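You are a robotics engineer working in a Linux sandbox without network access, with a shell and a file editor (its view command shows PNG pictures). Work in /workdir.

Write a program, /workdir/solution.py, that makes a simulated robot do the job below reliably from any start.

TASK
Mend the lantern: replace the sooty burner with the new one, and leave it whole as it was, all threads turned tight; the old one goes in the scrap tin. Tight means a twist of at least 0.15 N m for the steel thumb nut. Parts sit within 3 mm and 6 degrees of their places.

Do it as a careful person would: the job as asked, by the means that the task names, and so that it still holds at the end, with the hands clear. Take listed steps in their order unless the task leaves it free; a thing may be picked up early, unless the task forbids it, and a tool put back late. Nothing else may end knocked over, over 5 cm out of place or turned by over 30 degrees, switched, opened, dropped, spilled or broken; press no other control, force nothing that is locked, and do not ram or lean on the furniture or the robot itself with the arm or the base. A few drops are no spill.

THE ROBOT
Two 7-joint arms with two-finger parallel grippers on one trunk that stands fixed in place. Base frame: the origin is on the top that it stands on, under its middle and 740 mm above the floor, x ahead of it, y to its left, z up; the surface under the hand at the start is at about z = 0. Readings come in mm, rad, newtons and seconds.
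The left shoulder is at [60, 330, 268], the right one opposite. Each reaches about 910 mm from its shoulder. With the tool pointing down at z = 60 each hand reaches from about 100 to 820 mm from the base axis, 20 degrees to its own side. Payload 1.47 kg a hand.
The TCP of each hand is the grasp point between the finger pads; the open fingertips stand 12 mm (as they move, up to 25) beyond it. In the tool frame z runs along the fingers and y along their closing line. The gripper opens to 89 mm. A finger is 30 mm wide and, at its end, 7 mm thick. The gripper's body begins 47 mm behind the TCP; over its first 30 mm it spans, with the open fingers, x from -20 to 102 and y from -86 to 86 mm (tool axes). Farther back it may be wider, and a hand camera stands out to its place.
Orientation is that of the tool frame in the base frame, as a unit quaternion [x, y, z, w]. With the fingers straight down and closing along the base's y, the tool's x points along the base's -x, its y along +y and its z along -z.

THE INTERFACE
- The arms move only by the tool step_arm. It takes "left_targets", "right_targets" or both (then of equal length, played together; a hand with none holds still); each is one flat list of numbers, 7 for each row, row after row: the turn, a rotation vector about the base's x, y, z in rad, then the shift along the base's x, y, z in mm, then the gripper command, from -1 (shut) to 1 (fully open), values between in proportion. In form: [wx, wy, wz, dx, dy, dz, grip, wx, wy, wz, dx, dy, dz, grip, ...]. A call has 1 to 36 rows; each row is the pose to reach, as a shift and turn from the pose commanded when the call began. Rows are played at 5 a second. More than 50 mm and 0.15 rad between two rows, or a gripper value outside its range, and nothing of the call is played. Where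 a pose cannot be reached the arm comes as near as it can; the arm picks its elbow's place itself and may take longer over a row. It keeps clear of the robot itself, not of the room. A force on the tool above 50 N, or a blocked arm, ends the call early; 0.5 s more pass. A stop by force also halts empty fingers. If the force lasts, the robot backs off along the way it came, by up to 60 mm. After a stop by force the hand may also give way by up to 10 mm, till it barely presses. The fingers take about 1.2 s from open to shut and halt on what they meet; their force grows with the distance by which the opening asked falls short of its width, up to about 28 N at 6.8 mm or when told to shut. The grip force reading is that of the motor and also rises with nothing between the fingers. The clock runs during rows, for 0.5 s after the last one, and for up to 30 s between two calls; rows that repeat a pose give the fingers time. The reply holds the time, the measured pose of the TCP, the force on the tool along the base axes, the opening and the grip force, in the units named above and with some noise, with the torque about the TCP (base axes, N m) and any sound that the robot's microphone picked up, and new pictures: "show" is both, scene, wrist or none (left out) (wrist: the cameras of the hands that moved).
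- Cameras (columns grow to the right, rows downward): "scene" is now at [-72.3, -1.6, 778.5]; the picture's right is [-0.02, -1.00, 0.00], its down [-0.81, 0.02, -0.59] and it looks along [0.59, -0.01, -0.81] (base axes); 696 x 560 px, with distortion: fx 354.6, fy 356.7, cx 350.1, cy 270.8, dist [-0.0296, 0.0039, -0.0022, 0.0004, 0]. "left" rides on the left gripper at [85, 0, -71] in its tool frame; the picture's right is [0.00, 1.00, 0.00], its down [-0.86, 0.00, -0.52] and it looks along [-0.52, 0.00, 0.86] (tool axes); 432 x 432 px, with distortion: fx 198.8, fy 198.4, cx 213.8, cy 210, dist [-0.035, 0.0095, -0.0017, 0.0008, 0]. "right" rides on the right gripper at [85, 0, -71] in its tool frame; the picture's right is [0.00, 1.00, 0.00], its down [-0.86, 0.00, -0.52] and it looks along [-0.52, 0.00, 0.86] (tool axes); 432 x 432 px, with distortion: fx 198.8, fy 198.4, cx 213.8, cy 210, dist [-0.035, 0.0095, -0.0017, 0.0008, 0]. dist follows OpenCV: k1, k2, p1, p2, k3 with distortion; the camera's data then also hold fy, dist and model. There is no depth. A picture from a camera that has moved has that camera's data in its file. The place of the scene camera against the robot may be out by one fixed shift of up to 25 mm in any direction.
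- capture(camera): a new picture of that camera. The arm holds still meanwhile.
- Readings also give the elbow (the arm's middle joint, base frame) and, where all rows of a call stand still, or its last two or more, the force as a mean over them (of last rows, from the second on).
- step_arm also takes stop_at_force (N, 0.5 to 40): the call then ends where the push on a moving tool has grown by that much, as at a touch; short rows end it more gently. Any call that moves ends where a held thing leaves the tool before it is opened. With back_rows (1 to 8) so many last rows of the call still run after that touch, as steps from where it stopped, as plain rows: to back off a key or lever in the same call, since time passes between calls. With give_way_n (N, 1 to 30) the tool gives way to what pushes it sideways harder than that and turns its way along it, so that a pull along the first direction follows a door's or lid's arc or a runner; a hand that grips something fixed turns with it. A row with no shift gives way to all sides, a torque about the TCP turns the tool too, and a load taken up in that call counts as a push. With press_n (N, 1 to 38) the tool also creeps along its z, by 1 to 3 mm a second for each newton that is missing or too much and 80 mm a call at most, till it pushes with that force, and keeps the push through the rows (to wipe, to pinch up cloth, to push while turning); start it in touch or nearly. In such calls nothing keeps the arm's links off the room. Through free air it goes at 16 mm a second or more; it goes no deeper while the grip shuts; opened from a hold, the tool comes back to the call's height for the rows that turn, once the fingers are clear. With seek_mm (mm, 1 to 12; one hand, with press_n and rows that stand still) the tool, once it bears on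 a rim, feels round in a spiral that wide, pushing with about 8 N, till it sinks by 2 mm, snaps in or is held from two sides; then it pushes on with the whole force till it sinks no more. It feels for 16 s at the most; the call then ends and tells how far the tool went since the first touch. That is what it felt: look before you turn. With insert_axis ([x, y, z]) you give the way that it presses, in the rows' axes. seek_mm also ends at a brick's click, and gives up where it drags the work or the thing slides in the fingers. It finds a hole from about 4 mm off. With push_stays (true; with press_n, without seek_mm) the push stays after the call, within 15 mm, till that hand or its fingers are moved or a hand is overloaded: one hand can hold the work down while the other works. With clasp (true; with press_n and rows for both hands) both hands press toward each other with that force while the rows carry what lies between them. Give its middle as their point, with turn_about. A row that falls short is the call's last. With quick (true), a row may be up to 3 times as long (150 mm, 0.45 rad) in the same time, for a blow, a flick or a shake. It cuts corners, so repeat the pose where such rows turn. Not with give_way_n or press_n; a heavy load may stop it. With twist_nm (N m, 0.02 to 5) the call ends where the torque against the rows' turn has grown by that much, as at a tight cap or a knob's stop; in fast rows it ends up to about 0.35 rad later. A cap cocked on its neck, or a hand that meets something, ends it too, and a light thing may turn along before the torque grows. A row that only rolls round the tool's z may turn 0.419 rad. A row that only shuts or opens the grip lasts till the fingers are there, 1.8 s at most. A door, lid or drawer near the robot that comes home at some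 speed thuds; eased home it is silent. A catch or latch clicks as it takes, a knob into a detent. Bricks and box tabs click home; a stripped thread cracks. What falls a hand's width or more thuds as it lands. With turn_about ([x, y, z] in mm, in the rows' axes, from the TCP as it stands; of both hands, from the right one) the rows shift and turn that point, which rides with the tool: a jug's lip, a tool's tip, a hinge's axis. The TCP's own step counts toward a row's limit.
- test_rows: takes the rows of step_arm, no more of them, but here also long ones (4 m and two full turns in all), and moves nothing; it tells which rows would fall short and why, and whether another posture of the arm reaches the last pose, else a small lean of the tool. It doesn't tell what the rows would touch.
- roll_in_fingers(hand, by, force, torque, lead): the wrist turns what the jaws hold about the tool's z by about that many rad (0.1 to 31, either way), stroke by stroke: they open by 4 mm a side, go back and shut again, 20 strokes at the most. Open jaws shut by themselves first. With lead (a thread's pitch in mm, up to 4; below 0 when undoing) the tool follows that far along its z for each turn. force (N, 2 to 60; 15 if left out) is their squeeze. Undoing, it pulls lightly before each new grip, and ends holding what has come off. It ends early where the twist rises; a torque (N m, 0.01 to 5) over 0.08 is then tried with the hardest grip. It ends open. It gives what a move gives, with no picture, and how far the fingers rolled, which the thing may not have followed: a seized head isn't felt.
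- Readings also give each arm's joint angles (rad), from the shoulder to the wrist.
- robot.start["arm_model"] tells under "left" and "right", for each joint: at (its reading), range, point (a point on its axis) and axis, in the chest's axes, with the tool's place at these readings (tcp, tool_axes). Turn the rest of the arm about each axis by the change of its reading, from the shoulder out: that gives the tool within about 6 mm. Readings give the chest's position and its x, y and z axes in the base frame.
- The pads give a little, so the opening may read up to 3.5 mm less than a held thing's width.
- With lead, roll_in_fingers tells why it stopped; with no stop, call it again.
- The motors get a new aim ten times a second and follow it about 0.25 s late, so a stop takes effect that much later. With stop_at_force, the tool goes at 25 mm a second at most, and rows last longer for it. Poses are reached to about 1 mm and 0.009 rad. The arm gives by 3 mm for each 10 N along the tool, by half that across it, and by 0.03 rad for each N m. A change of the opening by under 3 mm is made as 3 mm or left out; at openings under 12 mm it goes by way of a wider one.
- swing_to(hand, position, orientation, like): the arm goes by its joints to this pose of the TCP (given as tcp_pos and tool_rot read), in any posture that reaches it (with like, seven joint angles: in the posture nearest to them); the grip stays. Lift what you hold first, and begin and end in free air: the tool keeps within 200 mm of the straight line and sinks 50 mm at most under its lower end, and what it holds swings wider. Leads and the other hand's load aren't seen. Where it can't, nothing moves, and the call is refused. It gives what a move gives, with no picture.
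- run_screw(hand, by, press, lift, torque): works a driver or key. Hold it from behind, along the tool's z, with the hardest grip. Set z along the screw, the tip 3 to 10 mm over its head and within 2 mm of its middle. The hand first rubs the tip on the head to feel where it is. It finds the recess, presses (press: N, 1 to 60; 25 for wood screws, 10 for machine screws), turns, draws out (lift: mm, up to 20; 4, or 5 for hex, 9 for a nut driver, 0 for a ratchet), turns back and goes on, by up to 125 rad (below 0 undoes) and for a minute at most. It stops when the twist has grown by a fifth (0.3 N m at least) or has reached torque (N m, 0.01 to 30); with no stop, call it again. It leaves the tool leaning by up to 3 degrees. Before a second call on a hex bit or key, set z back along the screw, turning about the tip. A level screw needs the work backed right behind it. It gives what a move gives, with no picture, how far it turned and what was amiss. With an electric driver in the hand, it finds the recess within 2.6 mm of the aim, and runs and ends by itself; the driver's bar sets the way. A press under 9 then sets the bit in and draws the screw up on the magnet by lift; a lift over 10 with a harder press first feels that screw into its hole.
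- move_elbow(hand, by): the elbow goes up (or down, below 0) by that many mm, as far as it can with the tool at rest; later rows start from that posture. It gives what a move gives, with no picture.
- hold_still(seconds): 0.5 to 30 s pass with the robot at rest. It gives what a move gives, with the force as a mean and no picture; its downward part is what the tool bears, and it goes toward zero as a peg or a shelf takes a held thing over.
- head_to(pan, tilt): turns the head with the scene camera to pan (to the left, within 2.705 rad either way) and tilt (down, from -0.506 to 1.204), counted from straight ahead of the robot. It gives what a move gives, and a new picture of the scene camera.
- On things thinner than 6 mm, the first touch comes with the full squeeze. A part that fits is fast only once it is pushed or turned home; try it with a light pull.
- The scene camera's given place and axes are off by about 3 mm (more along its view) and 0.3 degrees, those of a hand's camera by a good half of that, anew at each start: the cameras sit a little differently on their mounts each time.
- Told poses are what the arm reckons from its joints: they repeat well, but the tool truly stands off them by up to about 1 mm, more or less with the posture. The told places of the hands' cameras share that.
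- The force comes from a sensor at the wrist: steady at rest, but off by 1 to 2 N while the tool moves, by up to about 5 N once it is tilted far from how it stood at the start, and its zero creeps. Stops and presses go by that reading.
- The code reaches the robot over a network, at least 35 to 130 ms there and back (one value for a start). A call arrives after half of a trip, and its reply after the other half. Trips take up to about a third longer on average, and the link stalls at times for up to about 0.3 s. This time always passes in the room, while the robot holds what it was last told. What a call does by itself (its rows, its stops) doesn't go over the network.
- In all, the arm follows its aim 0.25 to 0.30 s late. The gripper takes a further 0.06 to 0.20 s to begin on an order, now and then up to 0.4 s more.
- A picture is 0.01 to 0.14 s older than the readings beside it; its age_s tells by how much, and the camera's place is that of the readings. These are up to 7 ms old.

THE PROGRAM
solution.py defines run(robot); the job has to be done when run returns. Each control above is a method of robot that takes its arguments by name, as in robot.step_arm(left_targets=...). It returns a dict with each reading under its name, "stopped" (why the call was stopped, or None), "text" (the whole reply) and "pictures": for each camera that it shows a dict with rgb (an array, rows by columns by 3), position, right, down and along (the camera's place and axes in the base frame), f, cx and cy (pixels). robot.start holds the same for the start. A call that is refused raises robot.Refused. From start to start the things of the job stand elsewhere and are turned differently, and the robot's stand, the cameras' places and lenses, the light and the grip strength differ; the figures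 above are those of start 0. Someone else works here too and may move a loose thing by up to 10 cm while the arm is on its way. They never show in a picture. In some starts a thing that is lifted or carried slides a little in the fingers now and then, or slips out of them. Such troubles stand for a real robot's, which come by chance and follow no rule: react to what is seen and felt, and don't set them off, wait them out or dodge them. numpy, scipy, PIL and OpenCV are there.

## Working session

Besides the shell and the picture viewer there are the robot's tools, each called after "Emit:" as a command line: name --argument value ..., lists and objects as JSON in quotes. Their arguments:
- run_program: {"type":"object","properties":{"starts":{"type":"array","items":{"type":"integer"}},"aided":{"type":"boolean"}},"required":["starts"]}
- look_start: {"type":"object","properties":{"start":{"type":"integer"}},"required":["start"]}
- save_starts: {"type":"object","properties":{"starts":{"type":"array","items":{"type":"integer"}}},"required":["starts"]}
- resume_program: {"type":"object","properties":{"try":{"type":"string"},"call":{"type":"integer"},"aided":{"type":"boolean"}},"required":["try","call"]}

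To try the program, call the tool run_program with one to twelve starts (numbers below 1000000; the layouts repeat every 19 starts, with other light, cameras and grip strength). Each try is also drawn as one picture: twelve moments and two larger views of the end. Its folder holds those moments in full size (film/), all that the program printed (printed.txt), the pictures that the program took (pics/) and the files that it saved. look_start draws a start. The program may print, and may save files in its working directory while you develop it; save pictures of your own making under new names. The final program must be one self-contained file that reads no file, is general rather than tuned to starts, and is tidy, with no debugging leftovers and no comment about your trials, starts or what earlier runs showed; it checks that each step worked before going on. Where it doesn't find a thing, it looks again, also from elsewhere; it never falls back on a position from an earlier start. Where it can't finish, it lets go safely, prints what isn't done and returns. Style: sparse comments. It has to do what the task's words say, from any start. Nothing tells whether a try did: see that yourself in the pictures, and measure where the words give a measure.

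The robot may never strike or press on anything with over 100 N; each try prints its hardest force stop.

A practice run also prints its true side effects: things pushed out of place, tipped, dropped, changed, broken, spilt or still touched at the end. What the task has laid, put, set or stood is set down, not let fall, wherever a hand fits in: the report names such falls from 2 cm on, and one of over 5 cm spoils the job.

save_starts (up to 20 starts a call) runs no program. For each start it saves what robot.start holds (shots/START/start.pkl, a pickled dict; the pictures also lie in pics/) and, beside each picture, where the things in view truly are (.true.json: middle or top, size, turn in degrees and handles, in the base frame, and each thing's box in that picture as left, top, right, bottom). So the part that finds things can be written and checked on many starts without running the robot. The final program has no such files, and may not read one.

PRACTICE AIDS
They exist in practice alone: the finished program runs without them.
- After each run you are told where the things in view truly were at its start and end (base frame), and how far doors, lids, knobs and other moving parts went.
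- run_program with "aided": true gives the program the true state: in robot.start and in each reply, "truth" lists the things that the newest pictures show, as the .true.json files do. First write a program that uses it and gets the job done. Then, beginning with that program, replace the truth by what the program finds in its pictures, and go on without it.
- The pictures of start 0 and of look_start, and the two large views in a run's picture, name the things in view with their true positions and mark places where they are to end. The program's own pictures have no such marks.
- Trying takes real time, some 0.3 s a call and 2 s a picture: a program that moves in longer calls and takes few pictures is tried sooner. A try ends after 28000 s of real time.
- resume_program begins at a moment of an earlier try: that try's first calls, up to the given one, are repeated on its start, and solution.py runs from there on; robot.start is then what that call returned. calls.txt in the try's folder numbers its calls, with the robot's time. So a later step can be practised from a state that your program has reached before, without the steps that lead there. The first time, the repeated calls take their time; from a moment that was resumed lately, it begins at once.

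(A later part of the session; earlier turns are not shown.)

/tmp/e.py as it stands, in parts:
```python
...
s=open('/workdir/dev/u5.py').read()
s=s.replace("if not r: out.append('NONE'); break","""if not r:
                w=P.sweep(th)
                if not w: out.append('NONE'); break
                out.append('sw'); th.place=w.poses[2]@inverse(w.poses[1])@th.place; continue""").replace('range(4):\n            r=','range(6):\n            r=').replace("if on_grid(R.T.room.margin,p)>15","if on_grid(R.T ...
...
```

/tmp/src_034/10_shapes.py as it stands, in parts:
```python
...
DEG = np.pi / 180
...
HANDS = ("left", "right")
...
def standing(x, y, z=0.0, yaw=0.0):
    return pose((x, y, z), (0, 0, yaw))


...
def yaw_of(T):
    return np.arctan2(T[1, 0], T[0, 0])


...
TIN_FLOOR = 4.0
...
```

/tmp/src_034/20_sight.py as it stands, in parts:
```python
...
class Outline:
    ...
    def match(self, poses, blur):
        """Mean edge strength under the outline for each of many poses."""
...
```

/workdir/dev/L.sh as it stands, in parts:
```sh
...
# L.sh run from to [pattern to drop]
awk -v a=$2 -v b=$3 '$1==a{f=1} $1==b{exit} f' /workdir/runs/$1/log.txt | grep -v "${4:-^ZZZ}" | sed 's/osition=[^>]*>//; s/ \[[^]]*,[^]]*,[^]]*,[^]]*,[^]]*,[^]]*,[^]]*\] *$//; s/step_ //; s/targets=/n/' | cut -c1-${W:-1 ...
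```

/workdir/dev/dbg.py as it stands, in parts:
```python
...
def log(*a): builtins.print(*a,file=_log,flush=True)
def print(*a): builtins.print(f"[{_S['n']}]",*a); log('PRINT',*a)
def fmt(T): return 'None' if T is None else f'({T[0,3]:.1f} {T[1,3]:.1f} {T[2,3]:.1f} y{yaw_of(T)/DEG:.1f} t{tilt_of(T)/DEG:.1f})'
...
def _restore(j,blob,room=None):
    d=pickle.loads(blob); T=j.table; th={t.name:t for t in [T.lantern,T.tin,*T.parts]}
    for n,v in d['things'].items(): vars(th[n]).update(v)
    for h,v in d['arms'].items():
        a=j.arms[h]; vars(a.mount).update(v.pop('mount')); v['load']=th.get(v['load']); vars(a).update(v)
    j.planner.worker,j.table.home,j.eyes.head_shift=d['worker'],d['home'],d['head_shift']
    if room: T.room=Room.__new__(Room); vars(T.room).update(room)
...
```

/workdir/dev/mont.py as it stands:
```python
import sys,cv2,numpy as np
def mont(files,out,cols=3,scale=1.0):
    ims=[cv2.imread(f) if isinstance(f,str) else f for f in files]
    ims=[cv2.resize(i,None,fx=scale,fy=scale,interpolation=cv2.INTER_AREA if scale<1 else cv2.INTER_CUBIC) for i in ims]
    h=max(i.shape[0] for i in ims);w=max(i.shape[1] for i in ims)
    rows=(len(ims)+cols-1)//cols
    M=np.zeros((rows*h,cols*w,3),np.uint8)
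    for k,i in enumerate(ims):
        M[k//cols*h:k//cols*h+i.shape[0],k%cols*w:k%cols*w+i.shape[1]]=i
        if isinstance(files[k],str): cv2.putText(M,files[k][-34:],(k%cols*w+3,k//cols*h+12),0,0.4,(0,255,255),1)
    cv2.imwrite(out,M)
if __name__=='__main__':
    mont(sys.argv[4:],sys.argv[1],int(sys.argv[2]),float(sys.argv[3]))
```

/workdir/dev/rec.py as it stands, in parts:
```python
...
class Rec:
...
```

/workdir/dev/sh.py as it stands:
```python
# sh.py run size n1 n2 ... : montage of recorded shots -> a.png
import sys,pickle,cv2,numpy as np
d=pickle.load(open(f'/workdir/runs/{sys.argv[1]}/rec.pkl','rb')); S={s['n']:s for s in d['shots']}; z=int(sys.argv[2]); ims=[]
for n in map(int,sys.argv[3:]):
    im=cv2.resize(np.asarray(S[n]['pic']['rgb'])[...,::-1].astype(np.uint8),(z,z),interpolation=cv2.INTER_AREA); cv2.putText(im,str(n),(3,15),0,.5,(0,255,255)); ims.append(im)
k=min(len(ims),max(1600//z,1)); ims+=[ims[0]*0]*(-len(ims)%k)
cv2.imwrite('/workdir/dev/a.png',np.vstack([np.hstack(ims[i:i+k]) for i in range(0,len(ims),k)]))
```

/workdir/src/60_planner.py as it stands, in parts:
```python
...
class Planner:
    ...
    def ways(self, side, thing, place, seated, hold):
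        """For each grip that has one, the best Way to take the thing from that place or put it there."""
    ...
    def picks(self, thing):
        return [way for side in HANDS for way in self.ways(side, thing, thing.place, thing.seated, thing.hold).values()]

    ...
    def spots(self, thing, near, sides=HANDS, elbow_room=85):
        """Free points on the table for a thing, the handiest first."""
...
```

```bash
cd /workdir && cat dev/rec.py; grep -n "SLIP\|PRINT\|FALLEN\|INSEAT\|RESCUE\|STEP" runs/034_start236/log.txt | cut -c1-220 | head -16; for r in 191 230 231 235 200 243 244; do echo "=== $r"; grep "SLIP\|FALLEN\|INSEAT\|RESCUE" runs/034_start$r/log.txt | sed 's/\[[^]]*\]//g' | cut -c1-190; done
```

```text
# offline replay of recorded shots
import glob,sys,pickle,time,os,types
sys.path.insert(0,'/workdir/dev'); os.chdir('/tmp')
exec(compile(''.join(open(f).read() for f in sorted(glob.glob('/workdir/src/*.py')))+open('/workdir/dev/dbg.py').read().split("_refine=refine")[0],'ALL','exec'))
print=builtins.print
from mont import mont
np.set_printoptions(suppress=True,precision=2,linewidth=170)
src=open('/workdir/dev/lib.py').read(); exec(src[src.index('def overlay'):src.index('def fmt')])
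class Rec:
    def __init__(s,run):
        s.name=run; s.d=pickle.load(open(f'/workdir/runs/{run}/rec.pkl','rb')); s.shots=s.d['shots']
        s.job=Job(types.SimpleNamespace(start=s.d['start'])); s.T=s.job.table; s.eyes=s.job.eyes
    def at(s,shot):
        if isinstance(shot,int): shot=[x for x in s.shots if x['n']==shot][0]
        _restore(s.job,shot['state'],s.d['room']); _S['truth']=shot['truth']
        if shot['side']=='scene':
            s.eyes.robot.head_to=lambda **k:dict(pictures=dict(scene=shot['pic'])); return None,s.eyes.head_views((0,))[0]
        arm=s.job.arms[shot['side']]; return arm,s.view(arm,shot)
    def view(s,arm,shot): return s.eyes.hand_view(arm,dict(pictures={arm.side:shot['pic']}))
def true(thing,truth=None,near=None):
    near=thing.place if near is None else near
    c=[t for t in truth or _S['truth'] or [] if _KEY.get(thing.name,thing.name.replace('first ','').replace('second ','')) in t['name']]
    if not c: return None
    t=min(c,key=lambda t:norm(np.array(t.get('centre') or t['top'])-near[:3,3])); y=t['yaw']*DEG; p=np.array(t.get('centre') or t['top'])
    if 'burner' in t['name']: p[:2]+=6*np.array([-np.sin(y),np.cos(y)])
    return standing(*p[:2],t.get('foot_top_z',[0])[0],y)
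1:STEP find the lantern, the new burner and the scrap tin call 0 t 0 cpu 1
28:STEP bring the lantern within easy reach call 22 t 39.4 cpu 9
51:STEP take off the first thumb nut call 42 t 80.5 cpu 20
155:STEP take off the second thumb nut call 136 t 264.5 cpu 23
238:SLIP second thumb nut (117.3 696.9 190.8 y-110.3 t0.0)
241:PRINT While trying to take off the second thumb nut: the second thumb nut slipped out of the fingers
253:  INSEAT second thumb nut True (117.0 697.6 161.8 y-110.2 t0.0) q0.92[-0.2, 0.5, 0.0] q0.59[0.3, 0.3, 0.0] err(-0.0 -0.4 -0.2 y0) truetilt 0
413:STEP take off the hood call 376 t 760.1 cpu 27
439:STEP take off the globe call 397 t 791.7 cpu 30
465:STEP put the sooty burner in the scrap tin call 418 t 823.1 cpu 32
466:PRINT While trying to put the sooty burner in the scrap tin: neither hand can bring the sooty burner to its place
467:PRINT While trying to put the sooty burner in the scrap tin: neither hand can bring the sooty burner to its place
468:PRINT While trying to put the sooty burner in the scrap tin: neither hand can bring the sooty burner to its place
469:PRINT While trying to put the sooty burner in the scrap tin: neither hand can bring the sooty burner to its place
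470:PRINT While trying to put the sooty burner in the scrap tin: neither hand can bring the sooty burner to its place
471:PRINT While trying to put the sooty burner in the scrap tin: neither hand can bring the sooty burner to its place
=== 191
SLIP second thumb nut (528.4 346.5 98.6 y-133.1 t1.0)
  FALLEN second thumb nut True (528.2 346.5 0.0 y-0.0 t0.0) 3  err(-0.8 -0.5 0.0 y0) truetilt 0
SLIP hood (378.9 331.8 196.6 y-133.1 t0.0)
  INSEAT hood True (378.5 332.5 144.0 y-133.0 t0.0) q0.77 q0.21 err(-0.5 0.5 0.0 y-0) truetilt 0
SLIP hood (310.1 124.3 20.3 y-133.0 t0.0)
  FALLEN hood True (310.6 124.3 0.0 y-133.0 t0.0) 4  err(-0.4 0.3 0.0 y0) truetilt 0
=== 230
SLIP second thumb nut (657.1 165.0 178.3 y-130.6 t0.2)
  INSEAT second thumb nut True (657.3 164.6 161.8 y-130.5 t0.0) q0.95 q0.47 err(-0.7 -0.4 -0.2 y0) truetilt 0
SLIP hood (344.9 -190.2 36.2 y-132.7 t0.2)
  FALLEN hood True (337.0 -184.3 -0.0 y-125.0 t0.0) 4  err(-1.0 -0.3 -0.0 y0) truetilt 0
SLIP sooty burner (293.1 98.8 71.4 y150.9 t0.2)
  FALLEN sooty burner True (321.0 91.6 4.0 y-113.8 t0.0) 4  err(-0.5 0.0 -0.0 y0) truetilt 0
SLIP new burner (621.3 125.9 196.9 y-132.6 t0.1)
  INSEAT new burner False (621.1 125.9 196.6 y-132.6 t0.1) q0.28 q0.21 err(194.9 -7.1 196.6 y-73) truetilt 0
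  FALLEN new burner True (425.4 132.6 0.0 y-60.3 t0.0) 4  err(-0.8 -0.4 0.0 y-0) truetilt 0
=== 231
SLIP first thumb nut (309.2 -198.6 214.2 y-98.6 t0.2)
  INSEAT first thumb nut True (309.6 -200.6 161.8 y-98.7 t0.0) q0.94 q0.42 err(-0.4 0.4 -0.2 y0) truetilt 0
SLIP hood (316.9 -148.0 170.3 y-95.5 t0.1)
  INSEAT hood True (316.6 -148.6 144.0 y-95.4 t0.0) q0.76 q0.22 err(-0.4 0.4 0.0 y-0) truetilt 0
SLIP globe (449.2 -154.4 -0.1 y-95.7 t0.2)
SLIP sooty burner (316.8 -148.5 58.1 y-95.8 t0.0)
  INSEAT sooty burner True (317.9 -148.3 36.0 y-92.7 t0.0) q0.60 q0.46 err(0.9 0.0 0.0 y0) truetilt 0
=== 235
SLIP new burner (561.0 139.2 17.4 y81.5 t0.0)
  FALLEN new burner True (556.7 133.4 0.0 y83.5 t0.0) 4  err(-1.3 0.7 0.0 y0) truetilt 0
SLIP hood (379.5 -151.0 196.8 y-156.2 t0.1)
  INSEAT hood True (380.7 -151.5 144.0 y-156.5 t0.0) q0.75 q0.21 err(-1.3 1.5 0.0 y0) truetilt 0
  FALLEN hood True (623.7 93.1 0.0 y-156.7 t0.0) 4  err(-1.3 1.1 0.0 y0) truetilt 0
=== 200
SLIP first thumb nut (414.7 -86.1 31.6 y-168.5 t0.1)
  FALLEN first thumb nut True (415.2 -85.6 0.0 y0.0 t0.0) 4  err(1.2 0.4 0.0 y0) truetilt 0
SLIP sooty burner (355.8 72.2 169.5 y-163.5 t0.0)
  INSEAT sooty burner True (355.6 72.8 36.0 y-155.4 t0.0) q0.68 q0.48 err(1.2 1.3 0.0 y2) truetilt 0
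=== 243
SLIP first thumb nut (365.1 32.0 177.8 y66.9 t0.0)
  INSEAT first thumb nut True (365.7 33.1 161.8 y67.1 t0.0) q0.93 q0.56 err(-0.3 1.1 -0.2 y0) truetilt 0
SLIP sooty burner (345.7 -12.7 66.3 y69.7 t0.1)
  INSEAT sooty burner True (346.2 -13.0 36.0 y74.7 t0.0) q0.66 q0.41 err(-1.0 0.4 0.0 y-0) truetilt 0
SLIP new burner (194.6 -79.4 103.1 y-27.4 t0.4)
  FALLEN new burner True (222.8 -269.0 0.0 y42.7 t0.0) 4  err(-1.1 0.6 0.0 y-0) truetilt 0
  RESCUE new burner (222.8 -269.0 0.0 y42.7 t0.0) ('left', '(217.5 -264.2 27.4 y137.7 t150.0)', '(162.8 -120.0 27.4 y180.0 t150.0)', '(170.0 -120.0 0.0 y85.0 t0.0)', )
SLIP globe (379.8 -155.0 17.7 y160.2 t0.0)
  FALLEN globe True (380.2 -155.9 0.0 y0.0 t0.0) 3  err(-0.8 0.1 0.0 y0) truetilt 0
=== 244
SLIP second thumb nut (660.1 229.1 35.8 y174.7 t0.1)
  FALLEN second thumb nut True (659.8 229.6 0.0 y-0.0 t0.0) 4  err(0.8 -0.4 0.0 y0) truetilt 0
SLIP hood (344.2 230.8 36.3 y175.1 t0.3)
  FALLEN hood True (339.2 222.0 0.0 y-150.9 t0.0) 4  err(1.2 0.0 0.0 y0) truetilt 0
SLIP sooty burner (595.4 88.7 182.2 y175.0 t0.1)
  INSEAT sooty burner True (595.1 89.3 36.0 y-169.3 t0.0) q0.62 q0.42 err(2.2 0.2 0.0 y2) truetilt 0
SLIP hood (338.4 222.1 20.7 y-151.0 t0.0)
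  FALLEN hood True (339.4 221.4 0.0 y-146.5 t0.0) 4  err(0.4 -0.6 0.0 y-1) truetilt 0
```

```bash
cd /workdir && sed -n 556,572p runs/034_start195/log.txt | cut -c1-200; sed -n 1,52p runs/034_start236/log.txt | grep -v "head_to" | sed 's/osition=[^>]*>//' | cut -c1-170 | grep "FIND\|CONFIRM\|HEAD\|STEP"; python dev/sh.py 034_start195 400 481 488 491 494
```

```text
481 capture {'camera': 'right'}
  GRIP sooty burner (216.5 -67.6 71.7 y110.7 t0.2) q0.92[-0.2, 0.5, 0.0] q0.94[-0.3, 0.5, 0.1] err(-0.9 0.6 0.7 y-0) truetilt 0
  CONFIRM scrap tin  (217.8 -67.9 -0.0 y110.9 t0.0) q0.82[-0.4, -0.3, 0.0] err(-0.2 0.1 -0.0 y180) truetilt None
482 892.3 step_ r targets=1 -> [213.2, -69.3, 120.6] y3.4 F [-0.4, 0.3, -0.4] T 0.0 w 27.6  
483 895.7 step_ r targets=13 t_force=4 -> [213.3, -69.6, 60.7] y3.4 F [-0.4, 0.2, -0.7] T 0.0 w 27.6  
484 897.8 step_ r targets=11 t_force=2 -> [213.8, -69.1, 53.2] y3.4 F [-0.4, 0.4, 0.2] T -0.01 w 27.6  stopped in row 8 (right hand): the force on the tool changed by as much as was asked; the 
485 899.0 step_ r targets=1 -> [213.7, -69.1, 53.1] y3.4 F [-0.4, 0.3, -0.1] T 0.0 w 37.6  
486 900.2 step_ r targets=3 -> [213.3, -69.3, 73.6] y3.3 F [-0.5, 0.6, 0.1] T 0.0 w 37.6  
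487 901.4 step_ r targets=3 -> [213.2, -69.4, 101.4] y3.3 F [-0.3, 0.4, -0.2] T 0.0 w 37.6  
488 capture {'camera': 'right'}
  FIND sooty burner False (213.2 -69.0 4.0 y110.8 t0.0)  err(-0.2 0.1 0.0 y1) truetilt 0
  CONFIRM sooty burner  (213.2 -69.0 4.0 y110.8 t0.0) q0.49[-0.6, 0.7, 0.0] err(-0.2 0.1 0.0 y1) truetilt 0
PRINT While trying to put the sooty burner in the scrap tin: the sooty burner is not where it was
489 904.0 swing r like=[0.41, -0.78, 0.45, 2.44, 0.31, 1.44, -0.35] osition=[203.16, -86.32, 290.0] -> [203.5, -86.6, 289.9] y60.0 F [-0.3, 0.2, -0.4] T 0.0 w 37.6 [0.428, -0.775, 0.438, 2.442, 0.304,
490 904.8 step_ r targets=1 -> [203.7, -86.4, 289.9] y60.0 F [-0.2, 0.2, -0.2] T 0.0 w 37.6  
491 906.4 step_ r targets=1 -> [203.7, -86.5, 289.8] y60.0 F [-0.2, 0.2, -0.3] T 0.0 w 88.8  
492 capture {'camera': 'right'}
STEP find the lantern, the new burner and the scrap tin call 0 t 0 cpu 1
  FIND lantern True (234.6 401.6 0.0 y-111.7 t0.0) q0.97[-0.4, -0.4, 0.0] q0.13[-0.2, -2.4, -0.0] err(0.6 -0.4 0.0 y-1) truetilt 0
  FIND new burner True (223.1 229.0 0.0 y-173.0 t0.0) q0.83[-0.9, 1.0, 0.0] err(0.7 -0.0 0.0 y3) truetilt 0
  FIND scrap tin True (33.7 142.5 -0.0 y33.4 t0.0) q0.79[0.2, 0.0, -0.0] err(-0.3 1.5 -0.0 y179) truetilt None
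  HEAD [-7. -5. -4.]
STEP bring the lantern within easy reach call 22 t 39.4 cpu 9
  CONFIRM lantern  (234.1 401.7 -0.0 y-112.0 t0.0) q0.78[-0.5, 0.1, -0.0] err(0.1 -0.3 -0.0 y-1) truetilt 0
  CONFIRM lantern  (99.6 650.1 0.0 y-112.2 t0.0) q0.81[-0.3, -0.6, 0.0] err(-0.4 0.1 0.0 y-0) truetilt 0
STEP take off the first thumb nut call 42 t 80.5 cpu 20Traceback (most recent call last):
  File "/workdir/dev/sh.py", line 5, in <module>
    im=cv2.resize(np.asarray(S[n]['pic']['rgb'])[...,::-1].astype(np.uint8),(z,z),interpolation=cv2.INTER_AREA); cv2.putText(im,str(n),(3,15),0,.5,(0,255,255)); ims.append(im)
                             ~^^^
KeyError: 491
```

```bash
cd /workdir && cat src/15_arms.py src/30_room.py
```

```text
# ---------------------------------------------------------------- model of the arms

# The left arm is the mirror image of the right one.
MIRROR = {"right": np.eye(4), "left": np.diag([1.0, -1, 1, 1])}
FOOT = {"right": np.array([60.0, -330]), "left": np.array([60.0, 330])}
OTHER = {"left": "right", "right": "left"}
CHAIN = [pose(shift, (twist * DEG, 0, 0)) for shift, twist in (
    ((0, 0, 268), 0), ((0, 0, 0), -90), ((0, -293, 0), 90), ((52.5, 0, 0), 90),
    ((77.5, -342.5, 0), 90), ((0, 0, 0), 90), ((76, 97, 0), -90))]
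SENSE = np.array([1, 1, 1, -1, 1, 1, 1])
LOWEST = np.array([-2.95, -1.9, -2.95, 0.65, -2.95, -1.55, -2.95])
HIGHEST = np.array([2.95, 1.95, 2.95, 3.1, 2.95, 3.0, 2.95])


def balls(*capsules):
    """Rows of x, y, z, radius that fill the given (end, end, radius) capsules."""
    return np.array([(*point, r) for a, b, r in capsules
                     for point in np.linspace(a, b, 1 + int(np.ceil(norm(np.subtract(a, b)) / r)))])


def apart(own, others):
    """The room between each of the own balls and the nearest of the others."""
    distances = cdist(own.reshape(-1, 4)[:, :3], others[:, :3]) - others[:, 3]
    return distances.min(1, initial=1e3).reshape(own.shape[:-1]) - own[..., 3]


NO_BALLS = np.zeros((0, 4))
LINK_BALLS = [
    balls(((0, 0, 40), (0, 0, 225), 48), ((0, 0, 0), (0, 0, 0), 65), ((-60, 0, 25), (-80, 0, 25), 25)),
    balls(((0, 0, 0), (0, 0, 0), 54)),
    balls(((0, 0, 65), (0, -110, 72), 51), ((0, -125, 35), (0, -130, 0), 48), ((0, -175, 0), (0, -220, 0), 47)),
    balls(((20, 0, -40), (52, 0, 0), 52)),
    balls(((0, 0, 45), (60, -60, 50), 47), ((70, -85, 20), (77, -200, 0), 43)),
    balls(((0, 15, -105), (0, 30, -70), 40), ((0, 35, -35), (0, 40, 0), 37)),
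    balls(((0, 0, 0), (76, 0, 0), 43), ((76, 40, 0), (76, 80, 0), 42)),
    balls(((0, -20, -80), (0, -10, -145), 36), ((0, 20, -80), (0, 10, -145), 36), ((55, 0, -120), (95, 0, -82), 20),
          ((-42, -12, -102), (-42, 12, -102), 24)),
]
BALL_LINK = np.concatenate([[k] * len(rows) for k, rows in enumerate(LINK_BALLS)])
TRUNK = balls(((0, 0, 15), (0, 0, 15), 60), ((-85, 0, 90), (48, 0, 90), 34), ((0, 0, 110), (-160, 0, 800), 27),
              ((-140, 0, 850), (-140, 0, 850), 125))


def finger_balls(opening):
    tip, half = fingertip(opening), opening / 2
    return balls(*[capsule for side in (-1, 1) for capsule in (
        ((-8, side * (half + 2), tip - 6), (8, side * (half + 2), tip - 6), 8),
        ((-6, side * (half + 6), tip - 22), (6, side * (half + 6), tip - 22), 12),
        ((0, side * (half + 12), tip - 42), (0, side * (half / 2 + 40), -42), 19))])


def links(joints):
    """Frames of the right arm's foot and links for rows of joint angles; the last is the tool's."""
    angles = np.atleast_2d(joints) * SENSE + (0, 0, 0, np.pi, 0, 0, 0)
    spins = np.tile(np.eye(4), (*angles.shape, 1, 1))
    spins[..., 0, 0] = spins[..., 1, 1] = np.cos(angles)
    spins[..., 1, 0], spins[..., 0, 1] = np.sin(angles), -np.sin(angles)
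    spins[:, 6, 2, 3] = 150
    frames = [np.tile(standing(*FOOT["right"]), (len(angles), 1, 1))]
    for k, step in enumerate(CHAIN):
        frames.append(frames[-1] @ step @ spins[:, k])
    return np.stack(frames, 1)


def tool_at(side, joints):
    return MIRROR[side] @ links(joints)[0, -1] @ MIRROR[side]


def body(side, joints, ends=finger_balls(WIDE)):
    """Balls that fill the arm, for rows of joint angles; `ends` are those of its fingers and load."""
    rows = np.vstack([*LINK_BALLS, ends @ MIRROR[side]])
    frames = links(joints)[:, np.append(BALL_LINK, np.full(len(ends), 7))]
    centres = (frames[..., :3, :3] @ rows[:, :3, None])[..., 0] + frames[..., :3, 3]
    return np.concatenate([centres, np.tile(rows[:, 3:], (len(frames), 1, 1))], -1) @ MIRROR[side]


def past_trunk(side, start, goals):
    """For each goal posture, whether the trunk bars the straight swing to it."""
    swings = np.linspace(start, np.atleast_2d(goals), 8).reshape(-1, 7)
    return apart(body(side, swings), TRUNK).min(1).reshape(8, -1).min(0) < 0


def postures(side, tools, swivel=0.0):
    """Elbow-up joint angles for each tool pose, with the third joint at swivel, and which are valid."""
    goals = MIRROR[side] @ np.reshape(tools, (-1, 4, 4)) @ MIRROR[side]
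    flange = goals[:, :3, 3] - 247 * goals[:, :3, 2] - (*FOOT["right"], 268)
    heading = np.arctan2(flange[:, 1], flange[:, 0])
    outward = np.c_[np.cos(heading), np.sin(heading), 0 * heading]
    pitch = np.arctan2((goals[:, :3, 2] * outward).sum(1), -goals[:, 2, 2])
    out, up = norm(flange[:, :2]) - 76 * np.cos(pitch), flange[:, 2] - 76 * np.sin(pitch)
    upper, lower = np.hypot(293, 52.5), np.hypot(342.5, 77.5)
    span = np.clip(np.hypot(out, up), 60, upper + lower - 1)
    q = np.zeros((len(goals), 7))
    q[:, 0] = heading
    q[:, 1] = (np.arctan2(out, up) - np.arccos((upper ** 2 + span ** 2 - lower ** 2) / (2 * upper * span))
               - np.arctan2(52.5, 293))
    q[:, 3] = (np.arccos((span ** 2 - upper ** 2 - lower ** 2) / (2 * upper * lower))
               + np.arctan2(52.5, 293) + np.arctan2(77.5, 342.5))
    q[:, 5] = np.pi - q[:, 3] - q[:, 1] - pitch
    unrolled = links(q)[:, -1]
    q[:, 6] = np.arctan2(*[(goals[:, :3, 0] * unrolled[:, :3, k]).sum(1) for k in (1, 0)])
    q[:, 2] = swivel
    q[:, 0] -= swivel
    free = [0, 1, 3, 4, 5, 6]
    for _ in range(12):
        frames = links(q)
        tool, axes = frames[:, -1], frames[:, 1:, :3, 2][:, free]
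        miss = np.c_[(goals[:, :3, 3] - tool[:, :3, 3]) / 300,
                     0.5 * np.cross(tool[:, :3, :3], goals[:, :3, :3], axis=1).sum(2)]
        if abs(miss).max() < 1e-4:
            break
        rates = np.concatenate([np.cross(axes, tool[:, None, :3, 3] - frames[:, 1:, :3, 3][:, free]) / 300, axes], -1)
        step = np.linalg.solve(rates @ rates.transpose(0, 2, 1) + 1e-4 * np.eye(6), rates @ miss[..., None])[..., 0]
        q[:, free] += SENSE[free] * step / np.maximum(1, 2 * abs(step).max(1, keepdims=True))
    q[:, [0, 4, 6]] = wrap(q[:, [0, 4, 6]])
    return q, (norm(miss) < 1e-3) & (q > LOWEST).all(1) & (q < HIGHEST).all(1)


# ---------------------------------------------------------------- the table seen from above

CELL = 5.0
GRID = np.stack(np.meshgrid(np.arange(-600, 1150, CELL), np.arange(-1100, 1100, CELL), indexing="ij"), -1)


def on_grid(layer, points):
    cells = np.clip((np.asarray(points)[..., :2] - GRID[0, 0]) / CELL, 0, np.array(GRID.shape[:2]) - 1)
    return sample(layer, cells[..., ::-1])


class Plan:
    """Views laid onto a level plane, with their tones counted from those of the wood near a point."""

    def __init__(self, views, height=0.0, near=(150, 0)):
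        points = np.dstack([GRID, np.full(GRID.shape[:2], height)])
        tones, seen = [], []
        for view in views:
            local = apply(inverse(view.camera), points)
            pixels = view.pixels(local)
            tones.append(sample(np.log(cv2.GaussianBlur(view.rgb, (0, 0), 0.8) + 8) @ TONES, pixels))
            seen.append((sample(view.clear, pixels) > 0.99) & (local[..., 2] > 0.5 * norm(local))
                        & (norm(local) < 2.2 * view.camera[2, 3]))
        self.tones, self.seen = np.array(tones), np.array(seen)
        for mount in {view.mount for view in views}:
            own = [view.mount is mount for view in views]
            wood = self.tones[own][self.seen[own] & (norm(GRID - near) < 300)]
            self.tones[own] -= np.median(wood, 0) if len(wood) else 0
            self.seen[own] &= len(wood) > 800

    def share(self, colour):
        """For each cell, the share of the views seeing it in which it has that colour."""
        light, warm, green = np.moveaxis(self.tones, -1, 0)
        has = {"wood": (warm > -0.16) & (light > -1.1),
               "blue": (warm < -0.7) & (light < 0.25),
               "brass": green > 0.2,
               "grey": (warm < -0.22) & (warm > -0.8) & (light > -1.0),
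               "glass": (warm < -0.11) & (warm > -0.9) & (light > -0.5),
               "soot": (light < -0.7) & (warm < 0) & (warm > -0.7)}[colour]
        return self.mean(has)

    def mean(self, layers):
        return ((layers * self.seen).sum(0) / np.maximum(self.seen.sum(0), 1)).astype(np.float32)

    def patches(self, colour, radius, weights):
        """The likeliest middles of a patch of that colour and size with wood around it."""
        offsets = np.arange(-radius - 35, radius + 36, CELL)
        distance = np.hypot(*np.meshgrid(offsets, offsets))
        known = self.seen.any(0).astype(np.float32)

        def around(layer, kernel):
            kernel = (kernel / kernel.sum()).astype(np.float32)
            return cv2.filter2D(layer, -1, kernel) / np.maximum(cv2.filter2D(known, -1, kernel), 0.6)

        inside = self.share(colour)
        score = around(inside, distance < radius) * weights
        score *= around(self.share("wood") * (1 - inside), abs(distance - radius - 22) < 12) ** 2
        peaks = (score == maximum_filter(score, int(2 * radius / CELL))) & (score > 0.04)
        return list(GRID[peaks][np.argsort(-score[peaks])[:4]])


class Room:
    """The table's edges, which of them may be walls, and what stands on it besides the job's things."""

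    CLUTTER_HEIGHT = 280

    def __init__(self, views, robot_balls):
        plan = Plan(views)
        self.edges = self.find_edges(plan)
        # An edge that a shoulder's sweep, the head or an arm overhangs cannot be a wall.
        overhangs = np.vstack([*[(*foot, 0, 125) for foot in FOOT.values()], (-160, 0, 0, 45),
                               robot_balls - (0, 0, 0, 35)])
        self.walls = self.edges[(self.inside(overhangs, self.edges) > overhangs[:, 3:]).all(0)]
        self.margin = self.inside(GRID, self.edges).min(-1).astype(np.float32)
        warm = plan.mean(plan.tones[..., 1])
        clutter = (warm < -0.22) & (plan.share("wood") < 0.3) & (self.margin > 25)
        labels = cv2.connectedComponents(cv2.medianBlur(clutter.astype(np.uint8), 5))[1]
        cores = cv2.blur((clutter & (warm < -0.33)).astype(np.float32), (11, 11)) > 0.85
        bulky = np.isin(labels, labels[cores]) & (labels > 0)
        self.free = CELL * cv2.distanceTransform((~bulky).astype(np.uint8), cv2.DIST_L2, 5).clip(0, 200)

    def from_walls(self, some_balls):
        """The room between balls and the walls. What juts from a wall is only seen, as clutter, where it is low."""
        jutting = 30 * (some_balls[..., 2] > self.CLUTTER_HEIGHT + 60)
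        return self.inside(some_balls, self.walls).min(-1, initial=1e3) - some_balls[..., 3] - jutting

    @staticmethod
    def inside(points, edges):
        return edges[:, 2] - points[..., :2] @ edges[:, :2].T

    @staticmethod
    def find_edges(plan):
        """Four rows of outward normal and distance: the nearest long lines at which the wood ends."""
        known = cv2.erode(plan.seen.any(0).astype(np.uint8), np.ones((7, 7))) > 0
        light, warm = (cv2.GaussianBlur(plan.mean(plan.tones[..., k]), (0, 0), 1.2) for k in (0, 1))
        known &= cv2.dilate(warm, np.ones((5, 5))) > -0.12
        points = GRID[known]
        light_slope, warm_slope = (np.stack(np.gradient(layer), -1)[known] for layer in (light, warm))

        def votes(angle, among=slice(None)):
            normal = np.array([np.cos(angle), np.sin(angle)])
            drop = np.clip((0.25 * abs(light_slope @ normal) - warm_slope @ normal - 0.012) / 0.02, 0, 1)
            bins = np.clip((points @ normal / CELL + 0.5).astype(int), 0, 299)[among]
            share = np.bincount(bins, drop[among], 300) / (maximum_filter(np.bincount(bins, minlength=300), 5) + 20)
            share[:int((max(foot @ normal for foot in [*FOOT.values(), np.zeros(2)]) + 30) / CELL)] = 0
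            return gaussian_filter1d(share, 0.8)

        angle = max(np.arange(0, 90, 1.0) * DEG, key=lambda a: sum(votes(a + k * np.pi / 2).max() for k in range(4)))
        angles = angle + np.arange(4) * np.pi / 2
        edges = np.c_[np.cos(angles), np.sin(angles), [CELL * votes(a).argmax() for a in angles]]
        for k in (0, 1, 2, 3) * 2:
            share = votes(angles[k], (Room.inside(points, edges[[k - 1, k - 3]]) > 0).all(1))
            peaks = np.flatnonzero((share == maximum_filter(share, 9)) & (share > max(0.7 * share.max(), 0.42)))
            edges[k, 2] = CELL * peaks[0] if len(peaks) else 1100
        return edges
```

```bash
cd /workdir && cat > dev/y1.py <<'EOF'
import re,glob,collections,numpy as np
Q=collections.defaultdict(list)
for f in sorted(glob.glob('/workdir/runs/03[2-9]*/log.txt')+glob.glob('/workdir/runs/029*/log.txt')+glob.glob('/workdir/runs/04*/log.txt')):
    for l in open(f):
        m=re.match(r'  (CONFIRM|GRIP) ([a-z ]+?) +\(([-\d. ]+) y.*?\) (q[\d.]+)',l)
        if m:
            z=float(m[3].split()[2]); key=(m[1],m[2].replace('first ','').replace('second ',''),'tin' if m[1]=='CONFIRM' and abs(z-4)<.1 else '')
            Q[key].append((float(m[4][1:]),f.split('/')[-2]))
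for k,v in sorted(Q.items()):
    v.sort(); q=np.array([a for a,_ in v]); print(k,len(q),np.percentile(q,[0,2,10,50,90]).round(2),[f'{a} {b}' for a,b in v[:3]])
EOF
python dev/y1.py; python dev/sh.py 034_start195 430 481 488 492
```

```text
('CONFIRM', 'globe', '') 70 [0.23 0.36 0.49 0.68 0.89] ['0.23 029_start231', '0.35 032_start230', '0.37 032_start230']
('CONFIRM', 'globe seated', '') 71 [0.42 0.44 0.51 0.6  0.73] ['0.42 029_start246', '0.44 032_start258', '0.44 032_start258']
('CONFIRM', 'hood', '') 68 [0.84 0.84 0.86 0.88 0.9 ] ['0.84 033_start194', '0.84 034_start235', '0.85 029_start242']
('CONFIRM', 'hood seated', '') 76 [0.79 0.79 0.8  0.83 0.86] ['0.79 029_start242', '0.79 029_start244', '0.79 033_start235']
('CONFIRM', 'lantern', '') 931 [0.59 0.73 0.78 0.86 0.93] ['0.59 033_start235', '0.63 034_start235', '0.64 034_start235']
('CONFIRM', 'new burner', '') 58 [0.03 0.06 0.34 0.87 0.91] ['0.03 032_start248', '0.05 033_start228', '0.14 032_start258']
('CONFIRM', 'new burner', 'tin') 2 [0.27 0.28 0.31 0.48 0.65] ['0.27 034_start239', '0.69 034_start194']
('CONFIRM', 'new burner seated', '') 31 [0.78 0.81 0.83 0.89 0.92] ['0.78 034_start194', '0.83 029_start236', '0.83 032_start248']
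('CONFIRM', 'scrap tin', '') 38 [0.08 0.57 0.81 0.9  0.95] ['0.08 029_start244', '0.74 032_start258', '0.74 033_start244']
('CONFIRM', 'sooty burner', '') 94 [0.8  0.83 0.88 0.94 0.96] ['0.8 029_start244', '0.82 029_start244', '0.83 029_start244']
('CONFIRM', 'sooty burner', 'tin') 34 [0.49 0.56 0.67 0.8  0.87] ['0.49 034_start195', '0.6 029_start242', '0.63 034_start228']
('CONFIRM', 'sooty burner seated', '') 44 [0.43 0.48 0.56 0.68 0.77] ['0.43 029_start245', '0.49 034_start231', '0.51 033_start231']
('CONFIRM', 'thumb nut', '') 111 [0.81 0.82 0.84 0.88 0.92] ['0.81 029_start230', '0.81 033_start230', '0.82 032_start244']
('CONFIRM', 'thumb nut seated', '') 232 [0.   0.73 0.88 0.94 0.98] ['0.0 032_start251', '0.0 034_start194', '0.05 033_start194']
('GRIP', 'globe', '') 113 [0.14 0.16 0.51 0.64 0.8 ] ['0.14 032_start230', '0.15 032_start230', '0.16 032_start230']
('GRIP', 'hood', '') 93 [0.46 0.72 0.75 0.82 0.88] ['0.46 032_start258', '0.7 034_start200', '0.72 032_start250']
('GRIP', 'new burner', '') 70 [0.52 0.61 0.72 0.86 0.92] ['0.52 034_start194', '0.61 034_start235', '0.62 033_start243']
('GRIP', 'sooty burner', '') 88 [0.58 0.62 0.69 0.76 0.95] ['0.58 033_start228', '0.6 034_start228', '0.63 029_start239']
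('GRIP', 'thumb nut', '') 192 [0.   0.72 0.93 0.96 0.98] ['0.0 032_start251', '0.0 032_start251', '0.0 032_start251']
```

View /workdir/dev/a.png

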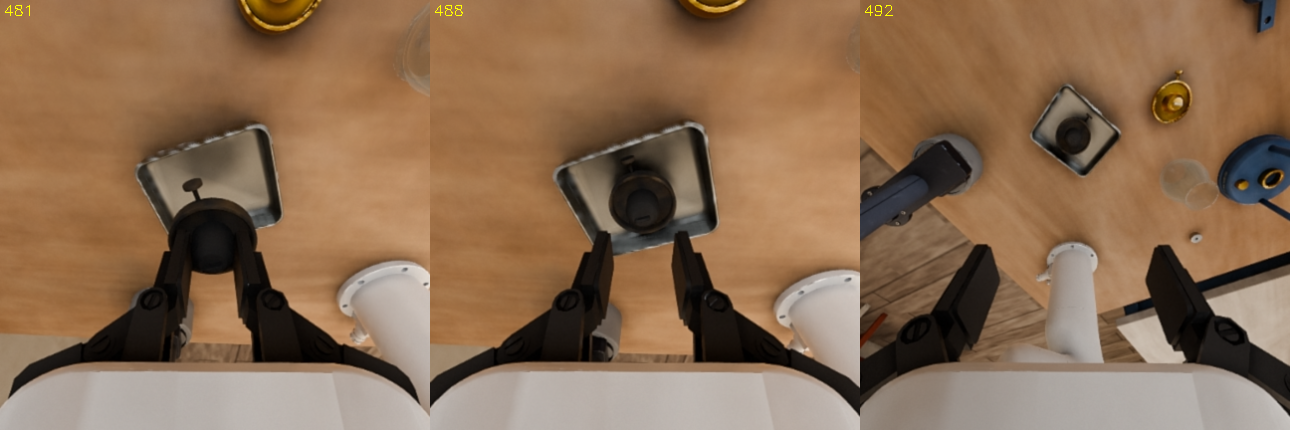

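```bash
cd /workdir && cat > dev/y2.py <<'EOF'
from rec import *
R=Rec('034_start236'); _restore(R.job,R.d['states'][418][1],R.d['room']); J=R.job; P=J.planner; T=R.T
print('walls',T.room.walls,'edges',T.room.edges)
for t in T.things: print(t.name,fmt(t.place),t.seated)
print('picks',[(w.side,round(w.cost)) for w in P.picks(T.old)])
goals=[T.tin.place @ standing(0, 0, TIN_FLOOR, turn) @ standing(0, 5) for turn in np.arange(0, 360, 45) * DEG]
for side in HANDS:
    for g in goals: print(side,fmt(g),{round(yaw_of(w.poses[1])/DEG):round(w.cost) for k,w in P.ways(side,T.old,g,False,T.old.hold).items()})
sp=J.spots(T.old); print([np.round(s[:2,3]).tolist() for s in sp[::2]])
EOF
cd dev && python y2.py
```

```text
Traceback (most recent call last):
  File "/workdir/dev/y2.py", line 2, in <module>
    R=Rec('034_start236'); _restore(R.job,R.d['states'][418][1],R.d['room']); J=R.job; P=J.planner; T=R.T
                           ^^^^^^^^
NameError: name '_restore' is not defined
```

```bash
cd /workdir && cat src/20_sight.py
```

```text
# ---------------------------------------------------------------- fitting shapes to pictures

class Mount:
    """How a camera truly sits against its told place: a shift and a turn in its own axes."""

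    def __init__(self, shift, turn):
        self.error = np.zeros(6)
        self.certainty = np.diag([shift ** -2.0] * 3 + [turn ** -2.0] * 3)


class View:
    """A picture with its camera. `screens` are (solids, pose) pairs that may hide other things."""

    def __init__(self, picture, mount, screens=()):
        self.rgb = np.asarray(picture["rgb"], np.float32)
        self.tones = np.log(self.rgb + 40) @ TONES
        self.told = np.eye(4)
        self.told[:3] = np.array([picture[key] for key in ("right", "down", "along", "position")]).T
        self.focal = np.array([picture["f"], picture.get("fy", picture["f"])])
        self.centre = np.array([picture["cx"], picture["cy"]])
        self.dist = picture.get("dist", (0, 0, 0, 0, 0))
        self.mount, self.screens = mount, list(screens)
        self.open = np.ones(self.rgb.shape[:2], np.float32)

    @property
    def camera(self):
        return self.told @ pose(self.mount.error[:3], self.mount.error[3:])

    def pixels(self, local):
        depth = np.maximum(local[..., 2], 1e-3)
        x, y = np.clip(local[..., 0] / depth, -3, 3), np.clip(local[..., 1] / depth, -3, 3)
        k1, k2, p1, p2, k3 = self.dist
        r2 = np.minimum(x * x + y * y, 3)
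        k = 1 + r2 * (k1 + r2 * (k2 + r2 * k3))
        bent = np.stack([x * k + 2 * p1 * x * y + p2 * (r2 + 2 * x * x),
                         y * k + p1 * (r2 + 2 * y * y) + 2 * p2 * x * y], -1)
        return bent * self.focal + self.centre

    def project(self, points):
        return self.pixels(apply(inverse(self.camera), points))

    def paint(self, mask, points):
        local = apply(inverse(self.camera), points)
        local = local[local[:, 2] > 0.25 * norm(local)]
        if len(local) > 2:
            cv2.fillConvexPoly(mask, cv2.convexHull(self.pixels(local).round().astype(np.int32)), 0)

    def blank(self, robot_balls):
        """Leave out the parts of the picture that show the robot."""
        for ball in robot_balls:
            self.paint(self.open, ball[:3] + (1.2 * ball[3] + 4) * SPHERE)

    def behind(self, screens):
        view = copy(self)
        view.screens = self.screens + screens
        return view

    @property
    def clear(self):
        mask = self.open.copy()
        for solids, T in self.screens:
            for solid in solids:
                self.paint(mask, apply(T, solid.points))
        return mask


SPHERE = np.array([(*(np.cos(rise) * c), np.sin(rise)) for rise in np.arange(-75, 76, 25) * DEG for c in circle(14)])
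# From red, green and blue to brightness, warmth and greenness.
TONES = np.array([[1 / 3, 1, -1], [1 / 3, 0, 2], [1 / 3, -1, -1]], np.float32)


def sample(image, pixels):
    flat = pixels.reshape(-1, 2).astype(np.float32)
    grid = np.resize(flat, (len(flat) // 1024 + 1, 1024, 2))
    values = cv2.remap(image, grid, None, cv2.INTER_LINEAR)
    return values.reshape(-1, *image.shape[2:])[:len(flat)].reshape(pixels.shape[:-1] + image.shape[2:])


def hidden(solids, eye, points):
    """Which points lie behind one of the solids, seen from eye."""
    covered = np.zeros(len(points), bool)
    for solid in solids:
        if solid.planes is None:
            continue
        rate = (points - eye) @ solid.planes[:, :3].T + 1e-9
        cross = -(solid.planes[:, :3] @ eye + solid.planes[:, 3] + 0.25) / rate
        enter = np.where(rate < 0, cross, 0).max(1)
        leave = np.where(rate > 0, cross, 1).min(1)
        covered |= np.maximum(enter, 0) < np.minimum(leave, 1)
    return covered


class Outline:
    """Points on the visible outlines of a shape, in its own frame, with their normals in the picture."""

    def __init__(self, shape, T, view, spacing=2.5):
        to_camera = inverse(view.camera) @ T
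        rows, looks = [np.zeros((0, 6))], []
        for solid in shape:
            local = apply(to_camera, solid.points)
            if solid.look is None or local[:, 2].min() < 5:
                continue
            order = cv2.convexHull((1e3 * local[:, :2] / local[:, 2:]).astype(np.float32), returnPoints=False)[:, 0]
            order = np.append(order, order[0])
            corners = solid.points[order]
            run = np.append(0, np.cumsum(norm(np.diff(view.pixels(local[order]), axis=0)) + 1e-6))
            stops = np.arange(spacing / 2, run[-1], spacing)
            side = np.searchsorted(run, stops) - 1
            along = corners[side + 1] - corners[side]
            points = corners[side] + along * ((stops - run[side]) / np.diff(run)[side])[:, None]
            way = view.pixels(apply(to_camera, points + 0.01 * along)) - view.pixels(apply(to_camera, points))
            way /= norm(way)[:, None] + 1e-12
            rows.append(np.c_[points, way[:, 1], -way[:, 0], np.full(len(points), solid.weight)])
            looks += [solid.look] * len(points)
        rows = np.vstack(rows)
        eye, world = view.camera[:3, 3], apply(T, rows[:, :3])
        own_eye, looks = apply(inverse(T), eye), np.array(looks, str)
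        beyond = np.where(np.isin(looks, ("dark", "glass")), 3.0, 1.0)[:, None]
        keep = ~hidden(shape, own_eye, own_eye + beyond * (rows[:, :3] - own_eye))
        self.whole = rows[keep, 5].sum()
        for solids, S in view.screens:
            keep &= ~hidden(solids, apply(inverse(S), eye), apply(inverse(S), world))
        pixels = view.project(world)
        for reach in (-3, 3):
            keep &= sample(view.open, pixels + reach * rows[:, 3:5]) > 0.99
        self.view, self.looks = view, looks[keep]
        self.points, self.normals, self.weights = rows[keep, :3], rows[keep, 3:5], rows[keep, 5]

    def strength(self, step, bend):
        """How well changes of tone across the outline (step: outward slope) suit each point's look."""
        light, warm, green = np.moveaxis(step, -1, 0)
        anything = np.sqrt(light ** 2 + warm ** 2 + green ** 2)
        kinds = {"blue": np.maximum(warm, 0) + 0.25 * abs(light),
                 "pale": 1.5 * np.maximum(warm, 0),
                 "glass": 4 * np.maximum(warm, 0),
                 "brass": 0.6 * np.maximum(-warm - green, 0) + 0.5 * abs(light),
                 "hole": np.maximum(light, 0),
                 "dark": np.maximum(light, 0),
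                 "line": 4 * np.maximum(-bend[..., 0], 0)}
        for look, value in kinds.items():
            anything = np.where(self.looks == look, value, anything)
        return anything

    def match(self, poses, blur):
        """Mean edge strength under the outline for each of many poses."""
        tones = cv2.GaussianBlur(self.view.tones, (0, 0), blur)
        to_camera = inverse(self.view.camera) @ poses
        pixels = self.view.pixels(self.points @ to_camera[:, :3, :3].transpose(0, 2, 1) + to_camera[:, None, :3, 3])
        reach = self.normals * (0.6 + blur)
        inner, middle, outer = (sample(tones, pixels + k * reach) for k in (-1, 0, 1))
        strength = self.strength(outer - inner, outer + inner - 2 * middle)
        return strength / (strength + 0.15) @ self.weights

    def offsets(self, T, reach):
        """How far the nearest clear edge lies from each point, in pixels, and how clear it is."""
        steps = np.arange(-reach - 2, reach + 2.1, 0.5)
        pixels = self.view.project(apply(T, self.points)) + steps[:, None, None] * self.normals
        along = self.normals[:, ::-1] * (1, -1)
        colours = sum(sample(self.view.rgb, pixels + k * along) for k in (-1, 0, 1)) / 3 + 40
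        tones = (colours / colours.mean(0) - 1) @ TONES
        strength = self.strength(2 * gaussian_filter1d(tones, 1.4, 0, 1, mode="nearest"),
                                 4 * gaussian_filter1d(tones, 1.9, 0, 2, mode="nearest"))
        peaks = strength[1:-1] * ((strength[1:-1] >= strength[2:]) & (strength[1:-1] > strength[:-2]))
        best = np.argmax(np.sqrt(peaks) * np.exp(-0.7 * (steps[1:-1, None] / reach) ** 2), 0)
        index = np.arange(len(best))
        before, top, after = (strength[best + k, index] for k in (0, 1, 2))
        fine = np.clip(0.25 * (after - before) / (2 * top - before - after + 1e-9), -0.25, 0.25)
        top = peaks[best, index]
        return steps[best + 1] + fine, top ** 2 / (top ** 2 + 0.04 ** 2)


def search(shape, T, views, span, step, yaws=(0.0,)):
    """The best of the poses on a level grid about T."""
    shifts = np.arange(-span, span + step / 2, step)
    best, best_score = T, -1.0
    for yaw in yaws:
        middle = spun(T, yaw)
        poses = np.repeat(middle[None], len(shifts) ** 2, 0)
        poses[:, :2, 3] += list(product(shifts, shifts))
        score, weight = np.zeros(len(poses)), 5.0
        for view in views:
            blur = max(0.5, 0.45 * step * view.focal[0] / gap(view.camera, T))
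            outline = Outline(shape, middle, view, 2.5 + blur)
            if len(outline.points):
                score += outline.match(poses, blur)
                weight += outline.weights.sum()
        if score.max() / weight > best_score:
            best, best_score = poses[score.argmax()], score.max() / weight
    return best, best_score


def refine(shape, T, views, freedom=(50, 50, 0, 0, 0, 1), reaches=(4, 3, 2, 1.5, 1.5), calibrate=False):
    """Draw the outline onto the pictures' edges. Returns the pose and the share of it that is met.

    freedom: how far the pose may be off, as shifts along and turns about its own axes.
    calibrate: the views are of one camera, whose mount is fitted too.
    """
    mount = views[0].mount
    prior = np.zeros((13, 13))
    prior[:6, :6] = np.diag((np.array(freedom, float) + 1e-6) ** -2)
    prior[6:12, 6:12] = mount.certainty if calibrate else 1e12 * np.eye(6)
    prior[12, 12] = 0.3 ** -2
    total, quality = np.zeros(13), 0.0
    for reach in reaches:
        normal, pull, met, seen, whole = prior.copy(), -prior @ total, 0.0, 0.0, 0.0
        for view in views:
            outline = Outline(shape, T, view)
            whole += outline.whole
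            if len(outline.points) < 4:
                continue
            offset, clear = outline.offsets(T, reach)
            offset -= total[12]
            to_camera = inverse(view.camera) @ T
            local = apply(to_camera, outline.points)
            slope = ((view.pixels(local[:, None] + 0.01 * np.eye(3)) - view.pixels(local)[:, None])
                     * outline.normals[:, None]).sum(-1) / 0.01
            own = slope @ to_camera[:3, :3]
            rows = np.c_[own, np.cross(outline.points, own), -slope, -np.cross(local, slope), np.ones(len(own))]
            weight = outline.weights * clear / (1 + (offset / (0.4 * reach)) ** 2) / 1.5 ** 2
            normal += rows.T @ (rows * weight[:, None])
            pull += rows.T @ (weight * offset)
            met += outline.weights @ (clear * (abs(offset) < 1.2))
            seen += outline.weights.sum()
        change = np.linalg.solve(normal, pull)
        total += change
        T = T @ pose(change[:3], change[3:6])
        if calibrate:
            mount.error = mount.error + change[6:12]
        quality = met / max(seen, 0.35 * whole, 1e-6)
    if calibrate:
        mount.certainty = inverse(inverse(normal)[6:12, 6:12])
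    return T, quality
```

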